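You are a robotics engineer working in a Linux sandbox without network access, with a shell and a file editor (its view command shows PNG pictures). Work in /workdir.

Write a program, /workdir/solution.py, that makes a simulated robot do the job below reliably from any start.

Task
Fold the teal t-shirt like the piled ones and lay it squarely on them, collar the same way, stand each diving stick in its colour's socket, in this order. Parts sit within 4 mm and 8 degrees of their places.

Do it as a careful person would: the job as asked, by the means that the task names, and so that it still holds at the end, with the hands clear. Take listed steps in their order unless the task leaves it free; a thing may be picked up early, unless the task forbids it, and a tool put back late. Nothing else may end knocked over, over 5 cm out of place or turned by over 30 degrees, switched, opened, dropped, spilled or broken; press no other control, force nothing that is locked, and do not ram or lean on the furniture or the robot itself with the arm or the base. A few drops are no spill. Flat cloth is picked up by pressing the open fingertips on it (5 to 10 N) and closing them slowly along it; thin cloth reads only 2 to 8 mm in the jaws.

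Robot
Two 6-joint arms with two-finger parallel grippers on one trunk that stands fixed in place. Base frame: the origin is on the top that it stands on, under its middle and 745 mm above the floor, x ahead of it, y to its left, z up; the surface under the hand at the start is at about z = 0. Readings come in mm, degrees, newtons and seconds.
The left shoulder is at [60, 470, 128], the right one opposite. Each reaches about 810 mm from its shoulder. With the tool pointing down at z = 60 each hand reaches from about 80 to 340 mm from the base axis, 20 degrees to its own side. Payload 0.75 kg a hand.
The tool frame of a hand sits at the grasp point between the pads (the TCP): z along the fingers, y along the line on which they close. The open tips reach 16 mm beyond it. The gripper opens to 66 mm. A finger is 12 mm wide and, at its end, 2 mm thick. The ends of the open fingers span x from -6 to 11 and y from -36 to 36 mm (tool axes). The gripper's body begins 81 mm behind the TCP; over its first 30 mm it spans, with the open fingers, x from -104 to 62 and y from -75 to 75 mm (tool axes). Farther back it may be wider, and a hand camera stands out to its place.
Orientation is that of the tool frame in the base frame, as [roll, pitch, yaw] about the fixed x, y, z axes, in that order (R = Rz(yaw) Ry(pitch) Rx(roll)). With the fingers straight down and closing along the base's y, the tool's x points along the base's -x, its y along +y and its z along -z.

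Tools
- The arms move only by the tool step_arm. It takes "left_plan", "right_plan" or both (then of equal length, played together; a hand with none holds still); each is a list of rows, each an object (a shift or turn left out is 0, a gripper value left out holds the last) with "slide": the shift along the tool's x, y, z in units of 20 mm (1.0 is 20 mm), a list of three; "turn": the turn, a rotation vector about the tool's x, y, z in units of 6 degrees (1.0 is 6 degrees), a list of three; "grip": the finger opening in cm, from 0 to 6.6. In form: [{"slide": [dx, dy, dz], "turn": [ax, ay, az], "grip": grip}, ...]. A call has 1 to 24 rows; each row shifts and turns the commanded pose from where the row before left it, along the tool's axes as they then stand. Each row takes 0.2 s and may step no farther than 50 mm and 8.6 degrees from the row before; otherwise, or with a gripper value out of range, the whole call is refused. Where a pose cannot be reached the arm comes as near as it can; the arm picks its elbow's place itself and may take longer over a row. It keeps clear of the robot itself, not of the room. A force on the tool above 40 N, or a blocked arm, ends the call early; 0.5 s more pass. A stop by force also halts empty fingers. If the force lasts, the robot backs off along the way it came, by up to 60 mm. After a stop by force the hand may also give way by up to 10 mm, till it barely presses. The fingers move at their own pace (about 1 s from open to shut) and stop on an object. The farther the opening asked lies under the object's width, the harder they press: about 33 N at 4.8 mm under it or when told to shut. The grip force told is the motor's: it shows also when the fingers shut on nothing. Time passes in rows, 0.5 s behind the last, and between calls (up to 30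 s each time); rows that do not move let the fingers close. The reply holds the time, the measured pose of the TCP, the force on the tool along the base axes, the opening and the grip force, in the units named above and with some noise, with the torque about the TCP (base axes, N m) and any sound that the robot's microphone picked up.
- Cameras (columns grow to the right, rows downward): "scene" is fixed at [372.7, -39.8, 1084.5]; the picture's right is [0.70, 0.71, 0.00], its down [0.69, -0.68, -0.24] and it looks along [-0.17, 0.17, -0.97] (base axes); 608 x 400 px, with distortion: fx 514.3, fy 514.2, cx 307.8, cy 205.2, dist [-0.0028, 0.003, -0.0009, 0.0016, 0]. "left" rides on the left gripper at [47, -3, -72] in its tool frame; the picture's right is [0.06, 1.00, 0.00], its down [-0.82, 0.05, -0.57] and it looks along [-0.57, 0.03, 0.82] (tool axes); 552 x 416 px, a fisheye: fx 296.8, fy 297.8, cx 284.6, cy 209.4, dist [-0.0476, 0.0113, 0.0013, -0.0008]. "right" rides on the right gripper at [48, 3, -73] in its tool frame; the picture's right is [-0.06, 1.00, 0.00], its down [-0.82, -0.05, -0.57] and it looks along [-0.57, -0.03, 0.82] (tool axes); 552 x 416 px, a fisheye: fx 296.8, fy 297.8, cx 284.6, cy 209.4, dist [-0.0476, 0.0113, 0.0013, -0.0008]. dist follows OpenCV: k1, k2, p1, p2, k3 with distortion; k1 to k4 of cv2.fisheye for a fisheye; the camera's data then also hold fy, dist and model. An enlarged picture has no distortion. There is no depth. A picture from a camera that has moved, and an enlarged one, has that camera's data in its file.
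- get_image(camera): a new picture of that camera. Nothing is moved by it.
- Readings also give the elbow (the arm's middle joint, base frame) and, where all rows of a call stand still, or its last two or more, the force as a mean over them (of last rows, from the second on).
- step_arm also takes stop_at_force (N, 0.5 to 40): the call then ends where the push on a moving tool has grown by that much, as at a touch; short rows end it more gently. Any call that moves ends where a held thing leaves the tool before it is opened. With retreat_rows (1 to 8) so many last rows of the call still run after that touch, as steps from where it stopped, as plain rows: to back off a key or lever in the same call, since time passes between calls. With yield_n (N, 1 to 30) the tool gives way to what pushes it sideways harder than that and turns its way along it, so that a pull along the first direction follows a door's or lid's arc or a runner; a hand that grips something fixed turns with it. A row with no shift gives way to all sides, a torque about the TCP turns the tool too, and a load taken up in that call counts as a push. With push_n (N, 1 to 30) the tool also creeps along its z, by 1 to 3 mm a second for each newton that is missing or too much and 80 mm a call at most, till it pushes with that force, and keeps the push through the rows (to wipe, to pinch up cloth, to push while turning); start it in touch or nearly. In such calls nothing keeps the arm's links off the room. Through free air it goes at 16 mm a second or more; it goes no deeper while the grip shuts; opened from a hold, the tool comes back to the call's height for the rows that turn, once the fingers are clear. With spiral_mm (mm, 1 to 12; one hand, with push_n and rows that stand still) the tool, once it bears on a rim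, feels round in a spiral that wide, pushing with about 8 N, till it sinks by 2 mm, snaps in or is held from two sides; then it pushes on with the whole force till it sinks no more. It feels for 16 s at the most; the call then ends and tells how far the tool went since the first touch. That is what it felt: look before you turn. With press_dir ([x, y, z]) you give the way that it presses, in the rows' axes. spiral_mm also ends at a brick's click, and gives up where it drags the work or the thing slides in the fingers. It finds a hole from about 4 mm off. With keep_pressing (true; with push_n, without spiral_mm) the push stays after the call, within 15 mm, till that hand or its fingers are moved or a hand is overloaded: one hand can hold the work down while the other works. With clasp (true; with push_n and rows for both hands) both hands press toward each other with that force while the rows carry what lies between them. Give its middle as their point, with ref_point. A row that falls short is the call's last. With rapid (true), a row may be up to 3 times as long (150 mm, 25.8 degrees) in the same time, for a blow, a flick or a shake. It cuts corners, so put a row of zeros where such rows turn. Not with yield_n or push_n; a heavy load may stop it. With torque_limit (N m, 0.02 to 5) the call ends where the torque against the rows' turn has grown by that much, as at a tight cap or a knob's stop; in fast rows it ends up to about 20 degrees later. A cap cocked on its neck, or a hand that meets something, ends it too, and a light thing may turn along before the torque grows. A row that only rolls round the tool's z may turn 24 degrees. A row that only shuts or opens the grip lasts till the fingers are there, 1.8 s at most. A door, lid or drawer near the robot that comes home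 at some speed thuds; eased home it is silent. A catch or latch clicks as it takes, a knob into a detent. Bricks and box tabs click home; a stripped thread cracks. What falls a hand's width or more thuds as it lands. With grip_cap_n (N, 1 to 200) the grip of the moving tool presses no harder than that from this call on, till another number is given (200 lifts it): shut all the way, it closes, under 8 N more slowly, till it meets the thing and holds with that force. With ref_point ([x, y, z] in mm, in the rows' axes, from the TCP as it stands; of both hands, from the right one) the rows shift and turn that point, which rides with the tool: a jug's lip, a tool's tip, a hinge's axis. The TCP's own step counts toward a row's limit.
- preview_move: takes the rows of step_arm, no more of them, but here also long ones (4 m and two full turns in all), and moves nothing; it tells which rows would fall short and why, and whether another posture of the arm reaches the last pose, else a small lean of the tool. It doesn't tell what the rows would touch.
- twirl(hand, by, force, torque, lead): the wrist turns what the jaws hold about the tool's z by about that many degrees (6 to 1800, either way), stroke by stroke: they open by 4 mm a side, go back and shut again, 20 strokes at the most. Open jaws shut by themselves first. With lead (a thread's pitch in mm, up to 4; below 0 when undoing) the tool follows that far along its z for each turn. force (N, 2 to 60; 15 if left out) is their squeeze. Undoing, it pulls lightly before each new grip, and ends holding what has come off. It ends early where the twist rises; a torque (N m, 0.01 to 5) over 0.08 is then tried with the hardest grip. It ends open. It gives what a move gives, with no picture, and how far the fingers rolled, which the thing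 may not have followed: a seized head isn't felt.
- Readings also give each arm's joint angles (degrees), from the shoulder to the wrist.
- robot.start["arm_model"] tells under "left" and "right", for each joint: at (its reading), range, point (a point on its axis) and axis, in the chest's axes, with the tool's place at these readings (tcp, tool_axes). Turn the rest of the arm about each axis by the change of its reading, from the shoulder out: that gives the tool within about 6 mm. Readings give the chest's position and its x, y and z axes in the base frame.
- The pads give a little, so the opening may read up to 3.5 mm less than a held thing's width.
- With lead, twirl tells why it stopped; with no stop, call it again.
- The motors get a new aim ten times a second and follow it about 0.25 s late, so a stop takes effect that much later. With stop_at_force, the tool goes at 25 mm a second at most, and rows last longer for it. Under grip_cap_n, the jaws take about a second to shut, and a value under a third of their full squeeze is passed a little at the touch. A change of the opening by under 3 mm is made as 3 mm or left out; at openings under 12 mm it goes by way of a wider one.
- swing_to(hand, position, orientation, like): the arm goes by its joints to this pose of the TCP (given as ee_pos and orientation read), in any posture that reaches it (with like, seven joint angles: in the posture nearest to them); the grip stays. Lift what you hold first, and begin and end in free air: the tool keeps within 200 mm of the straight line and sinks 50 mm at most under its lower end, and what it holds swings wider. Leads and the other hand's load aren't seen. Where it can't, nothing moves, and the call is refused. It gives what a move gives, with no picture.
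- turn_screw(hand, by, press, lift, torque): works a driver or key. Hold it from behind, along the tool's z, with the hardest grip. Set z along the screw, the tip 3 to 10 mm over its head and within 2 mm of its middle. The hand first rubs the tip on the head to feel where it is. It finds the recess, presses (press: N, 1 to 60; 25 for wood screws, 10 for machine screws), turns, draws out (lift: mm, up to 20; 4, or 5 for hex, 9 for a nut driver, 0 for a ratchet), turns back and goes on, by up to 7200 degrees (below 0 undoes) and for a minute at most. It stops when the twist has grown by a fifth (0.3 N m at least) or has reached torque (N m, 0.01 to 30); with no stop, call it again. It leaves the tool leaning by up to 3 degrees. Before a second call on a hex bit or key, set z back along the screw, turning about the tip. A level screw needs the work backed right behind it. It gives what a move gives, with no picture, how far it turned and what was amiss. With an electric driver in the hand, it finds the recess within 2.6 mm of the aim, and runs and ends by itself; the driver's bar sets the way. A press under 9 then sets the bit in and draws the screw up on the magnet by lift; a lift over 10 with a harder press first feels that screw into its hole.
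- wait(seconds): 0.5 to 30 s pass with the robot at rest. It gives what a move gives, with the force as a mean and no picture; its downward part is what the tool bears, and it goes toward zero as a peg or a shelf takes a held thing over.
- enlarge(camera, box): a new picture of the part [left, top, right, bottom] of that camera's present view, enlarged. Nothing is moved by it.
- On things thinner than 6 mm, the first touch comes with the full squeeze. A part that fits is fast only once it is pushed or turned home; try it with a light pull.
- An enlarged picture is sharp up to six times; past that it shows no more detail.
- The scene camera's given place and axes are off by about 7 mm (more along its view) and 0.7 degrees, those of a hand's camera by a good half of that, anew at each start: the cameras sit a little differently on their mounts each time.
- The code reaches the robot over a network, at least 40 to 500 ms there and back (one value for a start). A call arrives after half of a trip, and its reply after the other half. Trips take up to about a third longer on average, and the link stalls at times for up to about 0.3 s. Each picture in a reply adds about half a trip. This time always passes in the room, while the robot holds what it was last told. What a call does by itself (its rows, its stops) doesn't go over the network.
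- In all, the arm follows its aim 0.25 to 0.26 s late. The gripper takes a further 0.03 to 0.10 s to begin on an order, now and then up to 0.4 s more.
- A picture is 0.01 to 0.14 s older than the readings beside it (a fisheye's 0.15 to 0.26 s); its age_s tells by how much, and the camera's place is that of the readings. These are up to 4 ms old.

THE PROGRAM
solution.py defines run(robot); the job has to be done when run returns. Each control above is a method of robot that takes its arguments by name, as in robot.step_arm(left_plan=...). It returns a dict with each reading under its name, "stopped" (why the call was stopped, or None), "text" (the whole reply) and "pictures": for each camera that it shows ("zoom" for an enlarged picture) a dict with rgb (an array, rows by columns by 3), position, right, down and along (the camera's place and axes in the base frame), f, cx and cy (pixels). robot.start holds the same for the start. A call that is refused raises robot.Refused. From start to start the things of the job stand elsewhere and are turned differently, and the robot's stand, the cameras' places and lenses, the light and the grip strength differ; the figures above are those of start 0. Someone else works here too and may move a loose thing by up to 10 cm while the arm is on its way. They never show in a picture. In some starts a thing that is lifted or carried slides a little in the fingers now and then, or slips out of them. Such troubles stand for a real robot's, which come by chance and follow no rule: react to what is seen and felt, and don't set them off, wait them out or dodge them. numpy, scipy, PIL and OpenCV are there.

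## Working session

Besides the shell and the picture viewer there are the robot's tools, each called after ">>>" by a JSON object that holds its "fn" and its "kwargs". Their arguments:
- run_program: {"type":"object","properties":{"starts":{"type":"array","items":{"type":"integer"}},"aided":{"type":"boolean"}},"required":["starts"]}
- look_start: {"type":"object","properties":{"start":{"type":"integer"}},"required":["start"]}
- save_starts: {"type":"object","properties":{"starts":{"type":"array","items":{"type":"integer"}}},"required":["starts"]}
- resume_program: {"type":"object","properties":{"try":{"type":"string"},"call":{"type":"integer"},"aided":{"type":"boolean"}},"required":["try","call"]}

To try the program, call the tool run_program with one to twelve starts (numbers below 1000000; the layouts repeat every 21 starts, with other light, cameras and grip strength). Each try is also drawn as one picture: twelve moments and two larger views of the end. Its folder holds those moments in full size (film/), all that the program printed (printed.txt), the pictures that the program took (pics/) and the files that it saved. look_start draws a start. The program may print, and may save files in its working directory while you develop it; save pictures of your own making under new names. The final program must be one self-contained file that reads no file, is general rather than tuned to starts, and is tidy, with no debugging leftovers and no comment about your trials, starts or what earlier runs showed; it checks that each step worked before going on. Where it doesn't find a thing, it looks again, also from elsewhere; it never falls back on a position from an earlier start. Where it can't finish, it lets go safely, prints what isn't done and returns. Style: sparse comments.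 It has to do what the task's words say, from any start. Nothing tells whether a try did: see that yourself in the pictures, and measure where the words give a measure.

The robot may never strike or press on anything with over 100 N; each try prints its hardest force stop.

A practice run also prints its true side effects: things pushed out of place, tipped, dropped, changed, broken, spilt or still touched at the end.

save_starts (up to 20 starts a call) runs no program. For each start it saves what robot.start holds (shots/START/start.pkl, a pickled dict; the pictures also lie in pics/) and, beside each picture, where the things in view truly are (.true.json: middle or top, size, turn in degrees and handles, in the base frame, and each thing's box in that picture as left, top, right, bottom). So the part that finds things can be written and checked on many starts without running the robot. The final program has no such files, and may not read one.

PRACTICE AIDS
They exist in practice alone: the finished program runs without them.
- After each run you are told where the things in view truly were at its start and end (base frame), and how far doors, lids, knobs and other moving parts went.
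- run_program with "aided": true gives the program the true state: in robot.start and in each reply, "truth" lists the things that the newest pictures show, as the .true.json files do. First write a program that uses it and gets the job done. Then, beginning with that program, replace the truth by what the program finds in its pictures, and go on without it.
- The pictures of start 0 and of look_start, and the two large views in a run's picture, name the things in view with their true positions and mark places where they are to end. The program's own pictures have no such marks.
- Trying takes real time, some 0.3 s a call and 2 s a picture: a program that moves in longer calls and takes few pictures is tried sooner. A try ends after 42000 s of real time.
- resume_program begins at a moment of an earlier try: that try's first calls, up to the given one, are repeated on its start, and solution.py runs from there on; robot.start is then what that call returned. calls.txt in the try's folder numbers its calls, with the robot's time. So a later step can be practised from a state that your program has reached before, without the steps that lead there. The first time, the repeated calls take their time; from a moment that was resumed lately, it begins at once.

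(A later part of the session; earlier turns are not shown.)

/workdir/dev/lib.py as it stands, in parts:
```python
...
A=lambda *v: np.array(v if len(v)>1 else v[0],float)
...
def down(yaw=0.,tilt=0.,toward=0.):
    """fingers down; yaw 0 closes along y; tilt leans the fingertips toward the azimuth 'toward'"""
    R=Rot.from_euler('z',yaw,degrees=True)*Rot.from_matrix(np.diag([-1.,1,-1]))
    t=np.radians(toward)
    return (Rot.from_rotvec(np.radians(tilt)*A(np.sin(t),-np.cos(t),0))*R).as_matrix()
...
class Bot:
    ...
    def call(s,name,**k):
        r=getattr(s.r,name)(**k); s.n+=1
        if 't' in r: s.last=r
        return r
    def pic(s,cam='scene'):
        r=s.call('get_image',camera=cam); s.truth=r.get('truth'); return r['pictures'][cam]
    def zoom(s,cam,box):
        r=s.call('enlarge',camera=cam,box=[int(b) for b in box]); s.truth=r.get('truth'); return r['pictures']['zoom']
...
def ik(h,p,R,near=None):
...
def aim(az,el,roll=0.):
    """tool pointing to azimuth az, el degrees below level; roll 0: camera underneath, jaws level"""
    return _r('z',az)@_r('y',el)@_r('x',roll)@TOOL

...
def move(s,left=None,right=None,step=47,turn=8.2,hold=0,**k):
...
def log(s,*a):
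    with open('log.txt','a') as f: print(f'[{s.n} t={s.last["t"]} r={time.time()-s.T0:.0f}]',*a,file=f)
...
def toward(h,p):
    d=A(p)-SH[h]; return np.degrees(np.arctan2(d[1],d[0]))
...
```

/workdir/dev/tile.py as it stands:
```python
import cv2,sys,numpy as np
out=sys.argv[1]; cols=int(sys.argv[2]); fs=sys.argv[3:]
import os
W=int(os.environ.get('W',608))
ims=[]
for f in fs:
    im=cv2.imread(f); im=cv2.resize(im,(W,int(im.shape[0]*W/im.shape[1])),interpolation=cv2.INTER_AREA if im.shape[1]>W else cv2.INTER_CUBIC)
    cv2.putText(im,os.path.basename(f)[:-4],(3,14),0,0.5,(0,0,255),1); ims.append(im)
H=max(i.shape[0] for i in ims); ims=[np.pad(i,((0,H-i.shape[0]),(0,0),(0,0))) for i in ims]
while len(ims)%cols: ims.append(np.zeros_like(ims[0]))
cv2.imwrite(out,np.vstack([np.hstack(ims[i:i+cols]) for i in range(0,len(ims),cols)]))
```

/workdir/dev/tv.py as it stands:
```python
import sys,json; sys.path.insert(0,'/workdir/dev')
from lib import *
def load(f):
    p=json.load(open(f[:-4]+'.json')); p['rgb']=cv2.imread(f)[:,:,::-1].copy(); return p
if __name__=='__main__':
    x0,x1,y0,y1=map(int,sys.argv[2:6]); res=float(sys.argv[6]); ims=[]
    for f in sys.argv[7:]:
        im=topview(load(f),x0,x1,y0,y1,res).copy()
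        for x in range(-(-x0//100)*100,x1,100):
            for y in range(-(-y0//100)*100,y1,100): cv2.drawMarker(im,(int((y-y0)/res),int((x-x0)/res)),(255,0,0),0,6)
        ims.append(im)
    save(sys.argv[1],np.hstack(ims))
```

>>> {"fn": "run_program", "kwargs": {"starts": [15,14,7,13,4,5], "aided": true}}

```text
start 15: the program crashed; ended at 70 s after 26 calls; force stops 1, the hardest at 40 N; side effects: none; picture: runs/009_start15/film.png
truly, at the start (base frame, mm): teal t-shirt middle [348.0, -292.0, 26.0], its own corners (two of the hem, then the upper outer ends) [[329.0, -293.0, 1.0], [381.0, -334.0, 1.0], [414.0, -360.0, 5.0], [260.0, -248.0, 1.0]], the middle of its top edge [389.0, -400.0, 1.0], 24% lying open; red diving stick middle [457.0, 303.0, 8.0], turned -29.0 degrees; yellow diving stick middle [512.0, 154.0, 8.0], turned 131.0 degrees; green diving stick middle [424.0, 141.0, 8.0], turned -19.0 degrees; blue diving stick middle [514.0, 327.0, 8.0], turned 19.0 degrees; pink diving stick middle [406.0, 320.0, 8.0], turned 33.0 degrees; purple diving stick middle [473.0, 137.0, 8.0], turned 170.0 degrees; folded white t-shirt middle [258.0, 126.0, 31.0], turned 96.0 degrees; folded orange t-shirt middle [256.0, 131.0, 10.0], turned 94.0 degrees; diving stick stand middle [295.0, 335.0, 18.0], turned -180.0 degrees
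truly, at the end (base frame, mm): teal t-shirt middle [350.0, -309.0, 8.0], its own corners (two of the hem, then the upper outer ends) [[216.0, -455.0, 18.0], [140.0, -300.0, 2.0], [284.0, -105.0, 13.0], [485.0, -463.0, 20.0]], the middle of its top edge [472.0, -200.0, 7.0], 71% lying open; red diving stick middle [457.0, 303.0, 8.0], turned -29.0 degrees; yellow diving stick middle [512.0, 154.0, 8.0], turned 131.0 degrees; green diving stick middle [424.0, 141.0, 8.0], turned -19.0 degrees; blue diving stick middle [514.0, 327.0, 8.0], turned 19.0 degrees; pink diving stick middle [406.0, 320.0, 8.0], turned 33.0 degrees; purple diving stick middle [473.0, 137.0, 8.0], turned 170.0 degrees; diving stick stand middle [295.0, 335.0, 18.0], turned -180.0 degrees; folded white t-shirt middle [258.0, 126.0, 31.0], turned 96.0 degrees; folded orange t-shirt middle [256.0, 131.0, 10.0], turned 94.0 degrees
Traceback (most recent call last):
  File "solution.py", line 43, in run
    grab2(b,ga,gb,up-e); d=np.linalg.norm((ga-gb)[:2])
    ~~~~~^^^^^^^^^^^^^^
  File "solution.py", line 17, in grab2
    pl=tipose('left',A(ga[0],ga[1],5)); Rr=downclose('right',gb,db)
  File "/workdir/dev/lib.py", line 185, in tipose
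    if el is None: el=reach(h,tip,els=range(90,-41,-5),az=az) if tip[2]<120 else min(reach(h,tip,els=range(60,-41,-5),az=az),60)
                      ~~~~~^^^^^^^^^^^^^^^^^^^^^^^^^^^^^^^^^^
  File "/workdir/dev/lib.py", line 183, in reach
    raise ValueError(f'reach {h} {tip}')
ValueError: reach left [ 142.69362748 -298.67925362    5.        ]

start 14: the program crashed; ended at 57 s after 26 calls; force stops 0; side effects: none; picture: runs/009_start14/film.png
truly, at the start (base frame, mm): teal t-shirt middle [374.0, -334.0, 26.0], its own corners (two of the hem, then the upper outer ends) [[356.0, -335.0, 1.0], [411.0, -372.0, 1.0], [447.0, -395.0, 5.0], [283.0, -297.0, 1.0]], the middle of its top edge [425.0, -437.0, 1.0], 24% lying open; red diving stick middle [461.0, 285.0, 8.0], turned -34.0 degrees; yellow diving stick middle [523.0, 63.0, 8.0], turned 148.0 degrees; green diving stick middle [424.0, 66.0, 8.0], turned -11.0 degrees; blue diving stick middle [506.0, 281.0, 8.0], turned 1.0 degrees; pink diving stick middle [402.0, 305.0, 8.0], turned 40.0 degrees; purple diving stick middle [472.0, 79.0, 8.0], turned 160.0 degrees; folded white t-shirt middle [261.0, 93.0, 31.0], turned 93.0 degrees; diving stick stand middle [295.0, 285.0, 18.0], turned -180.0 degrees; folded orange t-shirt middle [260.0, 100.0, 10.0], turned 91.0 degrees
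truly, at the end (base frame, mm): teal t-shirt middle [309.0, -420.0, 19.0], its own corners (two of the hem, then the upper outer ends) [[341.0, -572.0, 2.0], [347.0, -464.0, 1.0], [280.0, -229.0, 15.0], [489.0, -432.0, 18.0]], the middle of its top edge [290.0, -422.0, 20.0], 31% lying open; red diving stick middle [461.0, 285.0, 8.0], turned -34.0 degrees; yellow diving stick middle [523.0, 63.0, 8.0], turned 148.0 degrees; green diving stick middle [424.0, 66.0, 8.0], turned -11.0 degrees; blue diving stick middle [506.0, 281.0, 8.0], turned 1.0 degrees; pink diving stick middle [402.0, 305.0, 8.0], turned 40.0 degrees; purple diving stick middle [472.0, 79.0, 8.0], turned 160.0 degrees; diving stick stand middle [295.0, 285.0, 18.0], turned -180.0 degrees; folded white t-shirt middle [261.0, 93.0, 31.0], turned 93.0 degrees; folded orange t-shirt middle [260.0, 100.0, 10.0], turned 91.0 degrees
Traceback (most recent call last):
  File "solution.py", line 43, in run
    grab2(b,ga,gb,up-e); d=np.linalg.norm((ga-gb)[:2])
    ~~~~~^^^^^^^^^^^^^^
  File "solution.py", line 17, in grab2
    pl=tipose('left',A(ga[0],ga[1],5)); Rr=downclose('right',gb,db)
  File "/workdir/dev/lib.py", line 185, in tipose
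    if el is None: el=reach(h,tip,els=range(90,-41,-5),az=az) if tip[2]<120 else min(reach(h,tip,els=range(60,-41,-5),az=az),60)
                      ~~~~~^^^^^^^^^^^^^^^^^^^^^^^^^^^^^^^^^^
  File "/workdir/dev/lib.py", line 183, in reach
    raise ValueError(f'reach {h} {tip}')
ValueError: reach left [ 344.00461894 -463.83358994    5.        ]

start 7: the program ran to its end; ended at 55 s after 26 calls; force stops 0; side effects: none; picture: runs/009_start7/film.png
truly, at the start (base frame, mm): teal t-shirt middle [315.0, -267.0, 26.0], its own corners (two of the hem, then the upper outer ends) [[296.0, -268.0, 1.0], [348.0, -309.0, 1.0], [382.0, -335.0, 5.0], [226.0, -223.0, 1.0]], the middle of its top edge [357.0, -374.0, 1.0], 24% lying open; red diving stick middle [456.0, 309.0, 8.0], turned -29.0 degrees; yellow diving stick middle [520.0, 110.0, 8.0], turned 113.0 degrees; green diving stick middle [419.0, 51.0, 8.0], turned -14.0 degrees; blue diving stick middle [504.0, 354.0, 8.0], turned 15.0 degrees; pink diving stick middle [403.0, 356.0, 8.0], turned 21.0 degrees; purple diving stick middle [466.0, 115.0, 8.0], turned 165.0 degrees; folded white t-shirt middle [243.0, 78.0, 31.0], turned 86.0 degrees; diving stick stand middle [295.0, 335.0, 18.0], turned -180.0 degrees; folded orange t-shirt middle [245.0, 91.0, 10.0], turned 83.0 degrees
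truly, at the end (base frame, mm): teal t-shirt middle [425.0, -448.0, 24.0], its own corners (two of the hem, then the upper outer ends) [[314.0, -526.0, 21.0], [417.0, -506.0, 65.0], [402.0, -431.0, 46.0], [487.0, -443.0, 39.0]], the middle of its top edge [409.0, -535.0, 6.0], 21% lying open; red diving stick middle [456.0, 309.0, 8.0], turned -29.0 degrees; yellow diving stick middle [520.0, 110.0, 8.0], turned 113.0 degrees; green diving stick middle [419.0, 51.0, 8.0], turned 177.0 degrees; blue diving stick middle [504.0, 354.0, 8.0], turned 15.0 degrees; pink diving stick middle [403.0, 356.0, 8.0], turned 21.0 degrees; purple diving stick middle [466.0, 115.0, 8.0], turned 165.0 degrees; diving stick stand middle [295.0, 335.0, 18.0], turned -180.0 degrees; folded white t-shirt middle [243.0, 78.0, 31.0], turned 86.0 degrees; folded orange t-shirt middle [245.0, 91.0, 10.0], turned 83.0 degrees

start 13: the program ran to its end; ended at 68 s after 27 calls; force stops 0; side effects: none; picture: runs/009_start13/film.png
truly, at the start (base frame, mm): teal t-shirt middle [355.0, -227.0, 26.0], its own corners (two of the hem, then the upper outer ends) [[337.0, -235.0, 1.0], [402.0, -253.0, 1.0], [442.0, -263.0, 5.0], [256.0, -221.0, 1.0]], the middle of its top edge [435.0, -310.0, 1.0], 24% lying open; red diving stick middle [374.0, 196.0, 8.0], turned -30.0 degrees; yellow diving stick middle [514.0, 112.0, 8.0], turned 129.0 degrees; green diving stick middle [421.0, 124.0, 8.0], turned -19.0 degrees; blue diving stick middle [510.0, 274.0, 8.0], turned 10.0 degrees; pink diving stick middle [436.0, 312.0, 8.0], turned 35.0 degrees; purple diving stick middle [470.0, 160.0, 8.0], turned 162.0 degrees; diving stick stand middle [295.0, 335.0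, 18.0], turned -180.0 degrees; folded white t-shirt middle [191.0, 134.0, 31.0], turned 81.0 degrees; folded orange t-shirt middle [194.0, 147.0, 10.0], turned 79.0 degrees
truly, at the end (base frame, mm): teal t-shirt middle [423.0, -430.0, 19.0], its own corners (two of the hem, then the upper outer ends) [[273.0, -450.0, 2.0], [424.0, -532.0, 19.0], [435.0, -453.0, 1.0], [492.0, -443.0, 34.0]], the middle of its top edge [390.0, -421.0, 2.0], 25% lying open; red diving stick middle [374.0, 196.0, 8.0], turned -30.0 degrees; yellow diving stick middle [514.0, 112.0, 8.0], turned 129.0 degrees; green diving stick middle [421.0, 124.0, 8.0], turned -19.0 degrees; blue diving stick middle [510.0, 274.0, 8.0], turned 10.0 degrees; pink diving stick middle [436.0, 312.0, 8.0], turned 35.0 degrees; purple diving stick middle [470.0, 160.0, 8.0], turned 162.0 degrees; diving stick stand middle [295.0, 335.0, 18.0], turned -180.0 degrees; folded white t-shirt middle [191.0, 134.0, 31.0], turned 81.0 degrees; folded orange t-shirt middle [194.0, 147.0, 10.0], turned 79.0 degrees

start 4: the program crashed; ended at 73 s after 26 calls; force stops 1, the hardest at 60 N; side effects: none; picture: runs/009_start4/film.png
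truly, at the start (base frame, mm): teal t-shirt middle [342.0, -219.0, 26.0], its own corners (two of the hem, then the upper outer ends) [[323.0, -220.0, 1.0], [377.0, -260.0, 1.0], [411.0, -284.0, 5.0], [253.0, -177.0, 1.0]], the middle of its top edge [387.0, -325.0, 1.0], 24% lying open; red diving stick middle [456.0, 319.0, 8.0], turned -34.0 degrees; yellow diving stick middle [521.0, 144.0, 8.0], turned 132.0 degrees; green diving stick middle [407.0, 153.0, 8.0], turned -3.0 degrees; blue diving stick middle [511.0, 347.0, 8.0], turned -5.0 degrees; pink diving stick middle [403.0, 304.0, 8.0], turned 53.0 degrees; purple diving stick middle [466.0, 106.0, 8.0], turned 159.0 degrees; folded white t-shirt middle [203.0, 113.0, 31.0], turned 93.0 degrees; diving stick stand middle [295.0, 335.0, 18.0], turned -180.0 degrees; folded orange t-shirt middle [202.0, 120.0, 10.0], turned 91.0 degrees
truly, at the end (base frame, mm): teal t-shirt middle [379.0, -468.0, 28.0], its own corners (two of the hem, then the upper outer ends) [[463.0, -511.0, 34.0], [440.0, -437.0, 1.0], [405.0, -356.0, 1.0], [235.0, -489.0, 30.0]], the middle of its top edge [385.0, -484.0, 44.0], 23% lying open; red diving stick middle [456.0, 319.0, 8.0], turned -34.0 degrees; yellow diving stick middle [521.0, 144.0, 8.0], turned 132.0 degrees; green diving stick middle [407.0, 153.0, 8.0], turned -3.0 degrees; blue diving stick middle [511.0, 347.0, 8.0], turned -5.0 degrees; pink diving stick middle [403.0, 304.0, 8.0], turned 53.0 degrees; purple diving stick middle [466.0, 106.0, 8.0], turned 159.0 degrees; folded white t-shirt middle [203.0, 113.0, 31.0], turned 93.0 degrees; folded orange t-shirt middle [202.0, 120.0, 10.0], turned 91.0 degrees
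Traceback (most recent call last):
  File "solution.py", line 43, in run
    grab2(b,ga,gb,up-e); d=np.linalg.norm((ga-gb)[:2])
    ~~~~~^^^^^^^^^^^^^^
  File "solution.py", line 17, in grab2
    pl=tipose('left',A(ga[0],ga[1],5)); Rr=downclose('right',gb,db)
  File "/workdir/dev/lib.py", line 185, in tipose
    if el is None: el=reach(h,tip,els=range(90,-41,-5),az=az) if tip[2]<120 else min(reach(h,tip,els=range(60,-41,-5),az=az),60)
                      ~~~~~^^^^^^^^^^^^^^^^^^^^^^^^^^^^^^^^^^
  File "/workdir/dev/lib.py", line 183, in reach
    raise ValueError(f'reach {h} {tip}')
ValueError: reach left [ 437.13518575 -437.89041524    5.        ]

start 5: the program crashed; ended at 55 s after 22 calls; force stops 1, the hardest at 40 N; side effects: none; picture: runs/009_start5/film.png
truly, at the start (base frame, mm): teal t-shirt middle [271.0, -158.0, 26.0], its own corners (two of the hem, then the upper outer ends) [[252.0, -157.0, 1.0], [302.0, -201.0, 1.0], [335.0, -229.0, 5.0], [185.0, -109.0, 1.0]], the middle of its top edge [308.0, -267.0, 1.0], 24% lying open; red diving stick middle [460.0, 346.0, 8.0], turned -33.0 degrees; yellow diving stick middle [510.0, 197.0, 8.0], turned 117.0 degrees; green diving stick middle [400.0, 123.0, 8.0], turned 3.0 degrees; blue diving stick middle [518.0, 356.0, 8.0], turned 1.0 degrees; pink diving stick middle [411.0, 352.0, 8.0], turned 26.0 degrees; purple diving stick middle [470.0, 210.0, 8.0], turned 162.0 degrees; folded white t-shirt middle [214.0, 91.0, 31.0], turned 113.0 degrees; folded orange t-shirt middle [212.0, 100.0, 10.0], turned 111.0 degrees; diving stick stand middle [295.0, 385.0, 18.0], turned -180.0 degrees
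truly, at the end (base frame, mm): teal t-shirt middle [488.0, -253.0, 23.0], its own corners (two of the hem, then the upper outer ends) [[473.0, -351.0, 3.0], [382.0, -201.0, 2.0], [432.0, -185.0, 14.0], [497.0, -401.0, 31.0]], the middle of its top edge [521.0, -163.0, 46.0], 25% lying open; red diving stick middle [460.0, 346.0, 8.0], turned -33.0 degrees; yellow diving stick middle [510.0, 197.0, 8.0], turned 117.0 degrees; green diving stick middle [400.0, 123.0, 8.0], turned 3.0 degrees; blue diving stick middle [518.0, 356.0, 8.0], turned 1.0 degrees; pink diving stick middle [411.0, 352.0, 8.0], turned 26.0 degrees; purple diving stick middle [470.0, 210.0, 8.0], turned 162.0 degrees
Traceback (most recent call last):
  File "solution.py", line 39, in run
    if k in (4,5): t=drape(b,{'left':(90,400),'right':(360,310)},350,-1,cap=320)
                     ~~~~~^^^^^^^^^^^^^^^^^^^^^^^^^^^^^^^^^^^^^^^^^^^^^^^^^^^^^^
  File "solution.py", line 12, in drape
    rel(b,['left','right']); return survey(b)
                                    ~~~~~~^^^
  File "solution.py", line 14, in survey
    b.move(left=[(b.pos('left')+[0,40,70],None,66),(A(300,330,300),down())],right=[(b.pos('right')+[0,0,120],None,66),(A(260,-330,330),aim(25,105))]); b.pic('right')
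    ~~~~~~^^^^^^^^^^^^^^^^^^^^^^^^^^^^^^^^^^^^^^^^^^^^^^^^^^^^^^^^^^^^^^^^^^^^^^^^^^^^^^^^^^^^^^^^^^^^^^^^^^^^^^^^^^^^^^^^^^^^^^^^^^^^^^^^^^^^^^^^^^^
  File "/workdir/dev/lib.py", line 143, in move
    d,q[h]=route(h,q[h],cur[h],b); D[h]=[cur[h]]+d; G[h]=w[2]; cur[h]=b
           ~~~~~^^^^^^^^^^^^^^^^^
  File "/workdir/dev/lib.py", line 134, in route
    if e is None: raise ValueError(f'{h} cannot reach {b[0]} {b[1][:,2]}')
                  ^^^^^^^^^^^^^^^^^^^^^^^^^^^^^^^^^^^^^^^^^^^^^^^^^^^^^^^^
ValueError: right cannot reach [ 494.4 -439.   416. ] [ 0.20229831  0.26370286 -0.94315226]
```

```bash
cd /workdir; for k in 15 14 7 13 4 5; do echo == $k; cut -c1-230 runs/009_start$k/log.txt; done
```

```text
== 15
[0 t=0.0 r=0] yaw -69.21175431096968
[2 t=4.1 r=16] near r:[406, -398, 26] z[0.0, 0.0, -1.0] F[2, 0, 4] w55.1 g0.1 
[3 t=17.4 r=437] shut r:[408, -397, 17] z[0.01, 0.0, -1.0] F[2, -1, 8] w5.5 g5.7 
[5 t=25.8 r=647] laid l:[332, 249, 247] z[-0.01, 0.0, -1.0] F[3, -4, 1] w66.1 g0.1 r:[397, -158, 31] z[0.32, 0.28, -0.91] F[-7, -6, 0] w4.9 g3.7 
[10 t=32.6 r=725]    TRUE own [[411, -559, 15], [366, -494, 1], [460, -316, 5], [467, -401, 14]] neck [417.0, -165.0, 3.0] open 0.34 top 44.0
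[14 t=37.5 r=745] near l:[413, -161, 26] z[0.34, -0.63, -0.7] F[0, 0, 4] w44.9 g0.1 
[15 t=45.8 r=936] shut l:[406, -170, 22] z[0.35, -0.65, -0.68] F[-1, 0, 10] w2.9 g11.5 
[16 t=47.0 r=978] near r:[468, -397, 28] z[0.01, -0.0, -1.0] F[1, 0, 4] w44.9 g0.0 
[17 t=51.5 r=1135] shut r:[469, -396, 19] z[0.02, 0.0, -1.0] F[-2, 0, 10] w3.5 g32.8 
[19 t=57.4 r=1249] spread l:[164, -203, 426] z[0.31, -0.93, -0.19] F[-1, 14, -11] w2.9 g12.2 r:[215, -478, 371] z[0.25, 0.29, -0.92] F[-5, 5, -6] w3.2 g33.1 stopped in row 20 (left hand): the force on the tool passed its limit at 
[20 t=57.4 r=1255]    TRUE own [[171, -453, 82], [124, -309, 13], [147, -178, 177], [228, -467, 380]] neck [181.0, -215.0, 411.0] open 0.2 top 417.0
[21 t=61.7 r=1336] laid l:[444, -176, 33] z[0.25, -0.74, -0.63] F[-6, 4, 3] w2.9 g11.8 r:[488, -438, 30] z[0.21, 0.26, -0.94] F[-10, 5, 2] w3.2 g33.1 
[26 t=69.5 r=1402]    TRUE own [[216, -455, 18], [140, -300, 2], [284, -105, 13], [485, -463, 20]] neck [472.0, -200.0, 7.0] open 0.71 top 40.0
== 14
[0 t=0.0 r=0] yaw -63.65788847411954
[2 t=3.6 r=12] near r:[438, -434, 26] z[-0.0, 0.01, -1.0] F[2, 0, 5] w54.9 g0.1 
[3 t=8.1 r=110] shut r:[440, -433, 19] z[0.01, 0.0, -1.0] F[-1, 0, 10] w3.8 g23.0 
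[5 t=16.3 r=364] laid l:[330, 249, 247] z[-0.01, 0.01, -1.0] F[5, -4, 2] w66.1 g0.1 r:[394, -160, 28] z[0.31, 0.28, -0.91] F[-8, -6, 1] w3.5 g22.4 
[10 t=22.9 r=459]    TRUE own [[384, -550, 2], [376, -510, 1], [472, -301, 9], [470, -390, 14]] neck [410.0, -159.0, 15.0] open 0.4 top 41.0
[14 t=27.3 r=482] near l:[407, -158, 27] z[0.32, -0.56, -0.76] F[1, -2, 5] w45.1 g0.1 
[15 t=35.5 r=714] shut l:[397, -168, 24] z[0.31, -0.6, -0.74] F[-6, 8, 9] w3.1 g8.6 
[16 t=36.7 r=738] near r:[472, -385, 28] z[0.01, -0.01, -1.0] F[3, 1, 5] w45.1 g0.1 
[17 t=40.0 r=817] shut r:[472, -384, 18] z[0.01, 0.0, -1.0] F[1, 0, 11] w3.1 g23.2 
[19 t=45.1 r=913] spread l:[257, -182, 397] z[0.28, -0.92, -0.26] F[-2, 8, -7] w0.0 g17.9 r:[298, -464, 336] z[0.25, 0.21, -0.95] F[-2, 1, -2] w2.8 g22.8 stopped in row 14 (left hand): the held thing left the tool; the commanded p
[20 t=45.1 r=915]    TRUE own [[370, -541, 2], [348, -462, 2], [285, -228, 15], [299, -460, 336]] neck [333.0, -402.0, 98.0] open 0.23 top 336.0
[21 t=49.6 r=1043] laid l:[454, -166, 28] z[0.26, -0.72, -0.64] F[-4, 4, 2] w0.0 g18.5 r:[486, -447, 29] z[0.21, 0.26, -0.94] F[-11, 1, 2] w2.8 g23.0 
[26 t=57.2 r=1122]    TRUE own [[341, -572, 2], [347, -464, 1], [280, -229, 15], [489, -432, 18]] neck [290.0, -422.0, 20.0] open 0.31 top 70.0
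== 7
[0 t=0.0 r=0] yaw -68.5688327237668
[2 t=4.9 r=16] near r:[374, -370, 28] z[0.01, 0.01, -1.0] F[2, 0, 5] w55.0 g0.1 
[3 t=8.5 r=79] shut r:[376, -370, 18] z[0.02, 0.01, -1.0] F[0, -1, 8] w3.1 g24.7 
[5 t=18.1 r=377] laid l:[329, 251, 251] z[0.01, -0.01, -1.0] F[-1, 0, 2] w66.0 g0.1 r:[398, -45, 33] z[0.31, 0.29, -0.9] F[-7, -11, 0] w3.0 g24.5 
[10 t=25.0 r=507]    TRUE own [[337, -340, 2], [361, -332, 14], [440, -147, 22], [388, -238, 36]] neck [385.0, -23.0, 16.0] open 0.33 top 52.0
[14 t=29.9 r=523] near l:[441, -146, 61] z[0.36, -0.6, -0.71] F[5, -7, 17] w45.0 g0.1 
[15 t=33.5 r=535] shut l:[438, -143, 59] z[0.35, -0.58, -0.73] F[3, -3, 9] w0.0 g19.1 
[16 t=34.8 r=549] near r:[396, -223, 40] z[0.03, 0.04, -1.0] F[1, -1, 8] w44.5 g0.1 
[17 t=38.8 r=666] shut r:[397, -222, 34] z[0.03, 0.04, -1.0] F[-1, -1, 8] w4.4 g24.8 
[19 t=43.5 r=763] spread l:[142, -55, 380] z[0.23, -0.6, -0.76] F[2, -20, 14] w0.0 g19.5 r:[200, -498, 382] z[0.25, 0.28, -0.93] F[4, -2, 5] w4.3 g25.0 
[20 t=43.5 r=768]    TRUE own [[142, -534, 155], [146, -541, 264], [187, -466, 263], [193, -508, 365]] neck [241.0, -555.0, 179.0] open 0.13 top 384.0
[21 t=47.0 r=854] laid l:[448, -13, 31] z[0.22, -0.62, -0.76] F[-11, 10, 2] w0.0 g19.9 r:[504, -452, 32] z[0.21, 0.26, -0.94] F[-11, 1, 6] w4.3 g24.9 
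[26 t=54.9 r=998]    TRUE own [[314, -526, 21], [417, -506, 65], [402, -431, 46], [487, -443, 39]] neck [409.0, -535.0, 6.0] open 0.21 top 78.0
== 13
[0 t=0.0 r=0] yaw -46.05440450352184
[2 t=5.7 r=13] near r:[453, -300, 36] z[0.02, 0.01, -1.0] F[0, 1, 5] w55.0 g0.1 
[3 t=14.5 r=193] shut r:[456, -298, 18] z[0.04, 0.02, -1.0] F[2, 1, 9] w3.8 g6.8 
[6 t=25.5 r=508] laid l:[331, 252, 250] z[-0.01, -0.0, -1.0] F[1, 0, 1] w66.0 g0.1 r:[399, -44, 30] z[0.31, 0.29, -0.9] F[-7, -10, 1] w3.7 g6.0 
[11 t=34.2 r=659]    TRUE own [[416, -367, 1], [391, -398, 10], [376, -204, 44], [373, -270, 25]] neck [406.0, -40.0, 12.0] open 0.31 top 48.0
[15 t=40.9 r=686] near l:[380, -198, 60] z[0.35, -0.74, -0.58] F[3, -8, 19] w45.0 g0.1 
[16 t=44.8 r=739] shut l:[378, -195, 58] z[0.35, -0.72, -0.6] F[4, -7, 9] w0.0 g25.6 
[17 t=46.2 r=757] near r:[381, -256, 38] z[0.03, 0.03, -1.0] F[0, 1, 4] w45.0 g0.1 
[18 t=50.2 r=874] shut r:[383, -254, 21] z[0.04, 0.04, -1.0] F[-1, 0, 10] w7.0 g20.0 
[20 t=55.1 r=1019] spread l:[140, -47, 384] z[0.23, -0.62, -0.75] F[2, -18, 10] w0.0 g25.7 r:[203, -503, 385] z[0.24, 0.28, -0.93] F[4, -2, 6] w5.2 g33.5 
[21 t=55.1 r=1029]    TRUE own [[181, -497, 119], [148, -529, 261], [281, -498, 202], [192, -508, 376]] neck [263.0, -462.0, 178.0] open 0.12 top 394.0
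[22 t=59.3 r=1125] laid l:[450, -13, 36] z[0.22, -0.61, -0.76] F[-9, 9, 2] w0.0 g25.6 r:[504, -452, 30] z[0.21, 0.26, -0.94] F[-10, 0, 8] w5.2 g33.0 
[27 t=67.4 r=1203]    TRUE own [[273, -450, 2], [424, -532, 19], [435, -453, 1], [492, -443, 34]] neck [390.0, -421.0, 2.0] open 0.25 top 70.0
== 4
[0 t=0.0 r=0] yaw -66.99740340664216
[2 t=3.9 r=11] near r:[402, -322, 33] z[0.02, 0.01, -1.0] F[1, 1, 5] w55.0 g0.1 
[3 t=12.7 r=216] shut r:[406, -322, 18] z[0.03, 0.02, -1.0] F[0, 0, 10] w4.3 g4.6 
[5 t=21.1 r=460] laid l:[332, 249, 246] z[-0.0, 0.01, -1.0] F[1, -1, -1] w65.9 g0.0 r:[397, -163, 30] z[0.33, 0.27, -0.9] F[-8, -7, -1] w4.3 g4.1 
[10 t=28.0 r=555]    TRUE own [[386, -572, 6], [418, -515, 3], [452, -316, 1], [490, -400, 15]] neck [411.0, -166.0, 9.0] open 0.38 top 51.0
[14 t=33.0 r=581] near l:[407, -166, 26] z[0.35, -0.63, -0.7] F[-1, 0, 4] w44.9 g0.2 
[15 t=46.0 r=874] shut l:[402, -174, 21] z[0.34, -0.65, -0.68] F[0, -2, 10] w3.1 g8.6 
[16 t=47.2 r=897] near r:[493, -396, 29] z[0.01, -0.0, -1.0] F[2, 0, 4] w44.9 g0.0 
[17 t=56.5 r=1179] shut r:[493, -396, 18] z[0.01, 0.0, -1.0] F[-1, 0, 9] w3.5 g14.7 
[19 t=62.9 r=1289] spread l:[396, -160, 459] z[0.37, -0.91, 0.18] F[-10, 7, -1] w0.4 g0.1 r:[431, -457, 378] z[0.25, 0.27, -0.93] F[-5, 1, -6] w2.7 g32.6 stopped in row 16 (left hand): the held thing left the tool; the commanded p
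[20 t=62.9 r=1292]    TRUE own [[455, -520, 43], [446, -439, 1], [408, -354, 1], [432, -456, 375]] neck [342.0, -499.0, 145.0] open 0.14 top 380.0
[21 t=67.7 r=1380] laid l:[160, -210, 32] z[0.23, -0.61, -0.76] F[0, -1, 5] w0.4 g0.0 r:[221, -482, 30] z[0.23, 0.26, -0.94] F[7, -4, 1] w2.7 g32.9 
[26 t=73.0 r=1538]    TRUE own [[463, -511, 34], [440, -437, 1], [405, -356, 1], [235, -489, 30]] neck [385.0, -484.0, 44.0] open 0.23 top 93.0
== 5
[0 t=0.0 r=0] yaw -71.25024236968888
[2 t=3.8 r=12] near r:[323, -264, 32] z[0.01, 0.02, -1.0] F[2, 2, 5] w55.1 g0.1 
[3 t=8.9 r=116] shut r:[325, -262, 18] z[0.02, 0.02, -1.0] F[-2, -2, 8] w4.0 g32.7 
[5 t=17.1 r=394] laid l:[331, 250, 247] z[-0.0, 0.01, -1.0] F[5, -4, 1] w65.9 g0.0 r:[398, -159, 27] z[0.31, 0.28, -0.91] F[-9, -7, 0] w3.6 g32.9 
[10 t=23.9 r=495]    TRUE own [[400, -516, 3], [365, -486, 1], [394, -275, 1], [467, -379, 1]] neck [420.0, -143.0, 10.0] open 0.33 top 53.0
[14 t=28.9 r=526] near l:[415, -140, 25] z[0.33, -0.56, -0.76] F[1, -3, 4] w45.0 g0.1 
[15 t=37.1 r=726] shut l:[408, -147, 22] z[0.33, -0.58, -0.75] F[-3, 2, 10] w2.5 g17.0 
[16 t=38.2 r=751] near r:[469, -374, 30] z[0.01, -0.0, -1.0] F[2, 0, 5] w45.0 g0.0 
[17 t=46.4 r=966] shut r:[471, -373, 18] z[0.02, 0.0, -1.0] F[-2, 0, 10] w2.9 g13.2 
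[19 t=50.4 r=1073] spread l:[393, -163, 458] z[0.37, -0.9, 0.25] F[-2, -2, 1] w2.5 g16.1 r:[462, -436, 376] z[0.24, 0.29, -0.93] F[-12, 6, -10] w3.2 g13.6 
[20 t=50.4 r=1076]    TRUE own [[417, -332, 65], [333, -234, 44], [381, -193, 214], [462, -437, 357]] neck [404.0, -170.0, 463.0] open 0.15 top 463.0
[21 t=52.4 r=1107] laid l:[457, -174, 314] z[0.4, -0.92, 0.02] F[-4, 4, 2] w2.5 g16.4 r:[495, -443, 296] z[0.2, 0.26, -0.94] F[-13, 2, -9] w2.9 g13.1 stopped in row 6 (left hand): the force on the tool passed its limit at 40 N (th
```

```bash
cd /workdir; ls runs/009_start15/pics runs/009_start7/pics | grep png | tr '\n' ' '; python dev/tv.py dev/t.png 50 620 -660 40 1.8 runs/009_start{15,14,4,5}/pics/008_right.png; cp dev/t.png dev/t1.png;  python dev/tv.py dev/t2.png 50 620 -660 40 1.8 runs/009_start7/pics/008_right.png runs/009_start13/pics/009_right.png runs/009_start15/pics/024_right.png runs/009_start15/pics/026_scene.png; W=1556 python dev/tile.py dev/t.png 1 dev/t1.png dev/t2.png
```

```text
000_left.png 000_right.png 000_scene.png 010_right.png 013_scene.png 015_left.png 016_right.png 026_scene.png 031_right.png 034_scene.png 000_left.png 000_right.png 000_scene.png 011_right.png 014_scene.png 016_left.png 017_right.png 026_scene.png 031_right.png 034_scene.png Traceback (most recent call last):
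  File "/workdir/dev/tv.py", line 8, in <module>
    im=topview(load(f),x0,x1,y0,y1,res).copy()
               ~~~~^^^
  File "/workdir/dev/tv.py", line 4, in load
    p=json.load(open(f[:-4]+'.json')); p['rgb']=cv2.imread(f)[:,:,::-1].copy(); return p
                ~~~~^^^^^^^^^^^^^^^^
FileNotFoundError: [Errno 2] No such file or directory: 'runs/009_start15/pics/008_right.json'
Traceback (most recent call last):
  File "/workdir/dev/tv.py", line 8, in <module>
    im=topview(load(f),x0,x1,y0,y1,res).copy()
               ~~~~^^^
  File "/workdir/dev/tv.py", line 4, in load
    p=json.load(open(f[:-4]+'.json')); p['rgb']=cv2.imread(f)[:,:,::-1].copy(); return p
                ~~~~^^^^^^^^^^^^^^^^
FileNotFoundError: [Errno 2] No such file or directory: 'runs/009_start7/pics/008_right.json'
[ WARN:0@0.037] global loadsave.cpp:275 findDecoder imread_('dev/t2.png'): can't open/read file: check file path/integrity
Traceback (most recent call last):
  File "/workdir/dev/tile.py", line 7, in <module>
    im=cv2.imread(f); im=cv2.resize(im,(W,int(im.shape[0]*W/im.shape[1])),interpolation=cv2.INTER_AREA if im.shape[1]>W else cv2.INTER_CUBIC)
                                              ^^^^^^^^
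AttributeError: 'NoneType' object has no attribute 'shape'
```

View /workdir/dev/t.png

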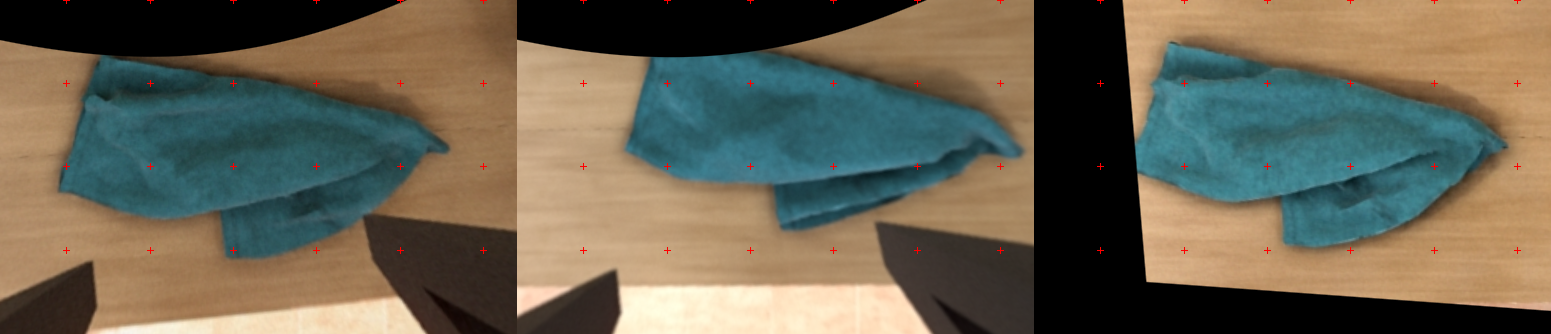

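```bash
cd /workdir; f(){ ls runs/009_start$1/pics/*_$2.png | sed -n "$3p"; }; python dev/tv.py dev/t1.png 50 620 -660 40 1.8 $(f 15 right 2) $(f 14 right 2) $(f 4 right 2) $(f 5 right 2);  python dev/tv.py dev/t2.png 50 620 -660 40 1.8 $(f 7 right 2) $(f 13 right 2) $(f 15 right 4) $(f 15 scene 4); W=1556 python dev/tile.py dev/t.png 1 dev/t1.png dev/t2.png
```

```text
(no output)
```

View /workdir/dev/t.png

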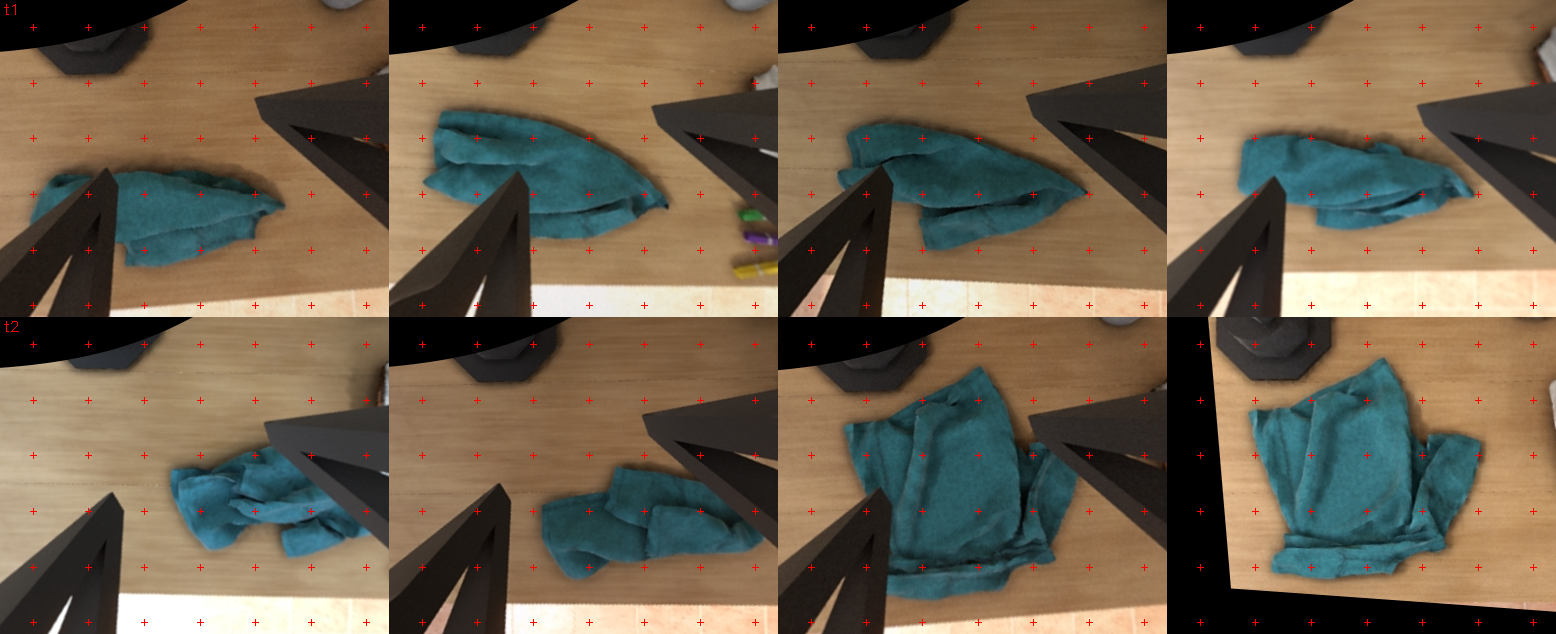

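```bash
cd /workdir
cp solution.py dev/exp009.py
cat > solution.py <<'EOF'
import sys,os; sys.path.insert(0,'/workdir/dev')
from lib import *
def run(robot):
    b=Bot(robot); out=[]
    T={t['name']:t for t in robot.start['truth']}
    S=A(T['diving stick stand']['centre'])
    def snap(h):
        r=b.call('wait',seconds=0.5); p=b.pic(h); out.append((h,{k:v for k,v in r.items() if k!='pictures'},p,b.truth))
    b.move(left=(A(200,700,300),down(40)),right=(A(200,-700,300),down(-40))); 
    out.append(('scene',b.last,b.pic(),b.truth))
    for box in ([200,50,504,250],[304,100,608,300],[200,200,504,400],[0,200,304,400]): out.append(('zoom',b.last,b.zoom('scene',box),b.truth))
    h='left'
    for x,y,z,daz,el,roll in [(330,300,260,0,100,0),(330,300,260,0,100,40),(330,300,260,0,100,-40),(330,300,160,0,90,0),(420,300,160,0,90,90),(420,300,160,0,90,-90),(330,300,160,0,90,0),(330,200,200,0,80,0),(330,380,200,0,90,0),(380,300,120,0,60,0),(380,300,120,0,45,0),(450,250,200,0,45,0),(450,250,200,0,70,0),(350,250,330,0,70,0),(400,120,150,0,70,0),(330,300,260,0,100,0),(400,350,150,40,50,0),(400,300,150,-40,50,0)]:
        p=A(x,y,z); R=aim(toward(h,p)+daz,el,roll)
        if ik(h,p,R) is None: b.log('skip',h,x,y,z,el,roll); continue
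        b.move(left=(p,R)); snap(h)
    b.move(left=(A(200,700,300),down(40)))
    h='right'
    for x,y,z,daz,el,roll in [(380,-420,330,0,70,0),(380,-330,300,0,80,0),(380,-200,300,0,70,0),(380,-50,250,0,60,0),(400,50,200,0,50,0),(400,80,150,0,45,0),(350,-20,160,0,80,0),(350,-20,160,0,80,60),(350,-20,160,0,80,-60),(380,-50,250,0,60,0),(380,-330,300,0,80,0),(380,-420,330,0,70,0)]:
        p=A(x,y,z); R=aim(toward(h,p)+daz,el,roll)
        if ik(h,p,R) is None: b.log('skip',h,x,y,z,el,roll); continue
        b.move(right=(p,R)); snap(h)
    pickle.dump((robot.start,out),open('cal.pkl','wb'))
EOF
python dev/fake.py 3 8 12; cat /tmp/fake_start3/log.txt; python - <<'EOF'
import json
d=json.load(open('/workdir/shots/3/pics/000_scene.true.json'))
print(d.keys())
for t in d['things']: print(t)
EOF
```

```text
3 ok 67.8
8 ok 66.8
12 ok 67.6
dict_keys(['time_s', 'things'])
{'name': 'teal t-shirt', 'centre': [328.0, -341.0, 26.0], 'corners': [[209.0, -278.0, 7.0], [323.0, -456.0, 8.0], [445.0, -347.0, 5.0], [369.0, -249.0, 31.0]], 'top_z': 73.0, 'own_corners': [[309.0, -339.0, 1.0], [357.0, -386.0, 1.0], [387.0, -416.0, 5.0], [245.0, -287.0, 1.0]], 'lies_open': 0.24, 'neck': [358.0, -452.0, 1.0], 'box': [119, 266, 222, 388]}
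{'name': 'red diving stick', 'centre': [411.0, 279.0, 8.0], 'size': [16.0, 19.0, 120.0], 'yaw': -27.0, 'tilt': 90, 'foot_top_z': [0.0, 16.0], 'box': [445, 285, 501, 309]}
{'name': 'yellow diving stick', 'centre': [471.0, 65.0, 8.0], 'size': [16.0, 19.0, 120.0], 'yaw': 140.0, 'tilt': 90, 'foot_top_z': [0.0, 16.0], 'box': [357, 334, 413, 368]}
{'name': 'green diving stick', 'centre': [375.0, 121.0, 8.0], 'size': [16.0, 19.0, 120.0], 'yaw': -15.0, 'tilt': 90, 'foot_top_z': [0.0, 16.0], 'box': [369, 288, 425, 309]}
{'name': 'blue diving stick', 'centre': [468.0, 267.0, 8.0], 'size': [16.0, 19.0, 120.0], 'yaw': 17.0, 'tilt': 90, 'foot_top_z': [0.0, 16.0], 'box': [450, 310, 505, 341]}
{'name': 'pink diving stick', 'centre': [369.0, 260.0, 8.0], 'size': [16.0, 19.0, 120.0], 'yaw': 32.0, 'tilt': 90, 'foot_top_z': [0.0, 16.0], 'box': [430, 269, 486, 292]}
{'name': 'purple diving stick', 'centre': [383.0, -14.0, 8.0], 'size': [16.0, 19.0, 120.0], 'yaw': -175.0, 'tilt': 90, 'foot_top_z': [0.0, 16.0], 'box': [310, 299, 363, 336]}
{'name': 'folded white t-shirt', 'centre': [212.0, 83.0, 31.0], 'size': [189.0, 229.0, 21.0], 'yaw': 94.0, 'tilt': 0, 'foot_top_z': [21.0, 42.0], 'box': [331, 178, 414, 284]}
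{'name': 'diving stick stand', 'centre': [245.0, 285.0, 18.0], 'size': [150.0, 100.0, 36.0], 'yaw': -180.0, 'tilt': 0, 'foot_top_z': [0.0, 36.0], 'box': [418, 191, 481, 262]}
{'name': 'folded orange t-shirt', 'centre': [210.0, 89.0, 10.0], 'size': [189.0, 229.0, 21.0], 'yaw': 92.0, 'tilt': 0, 'foot_top_z': [-2.0, 22.0], 'box': [350, 187, 414, 286]}cat: /tmp/fake_start3/log.txt: No such file or directory
```

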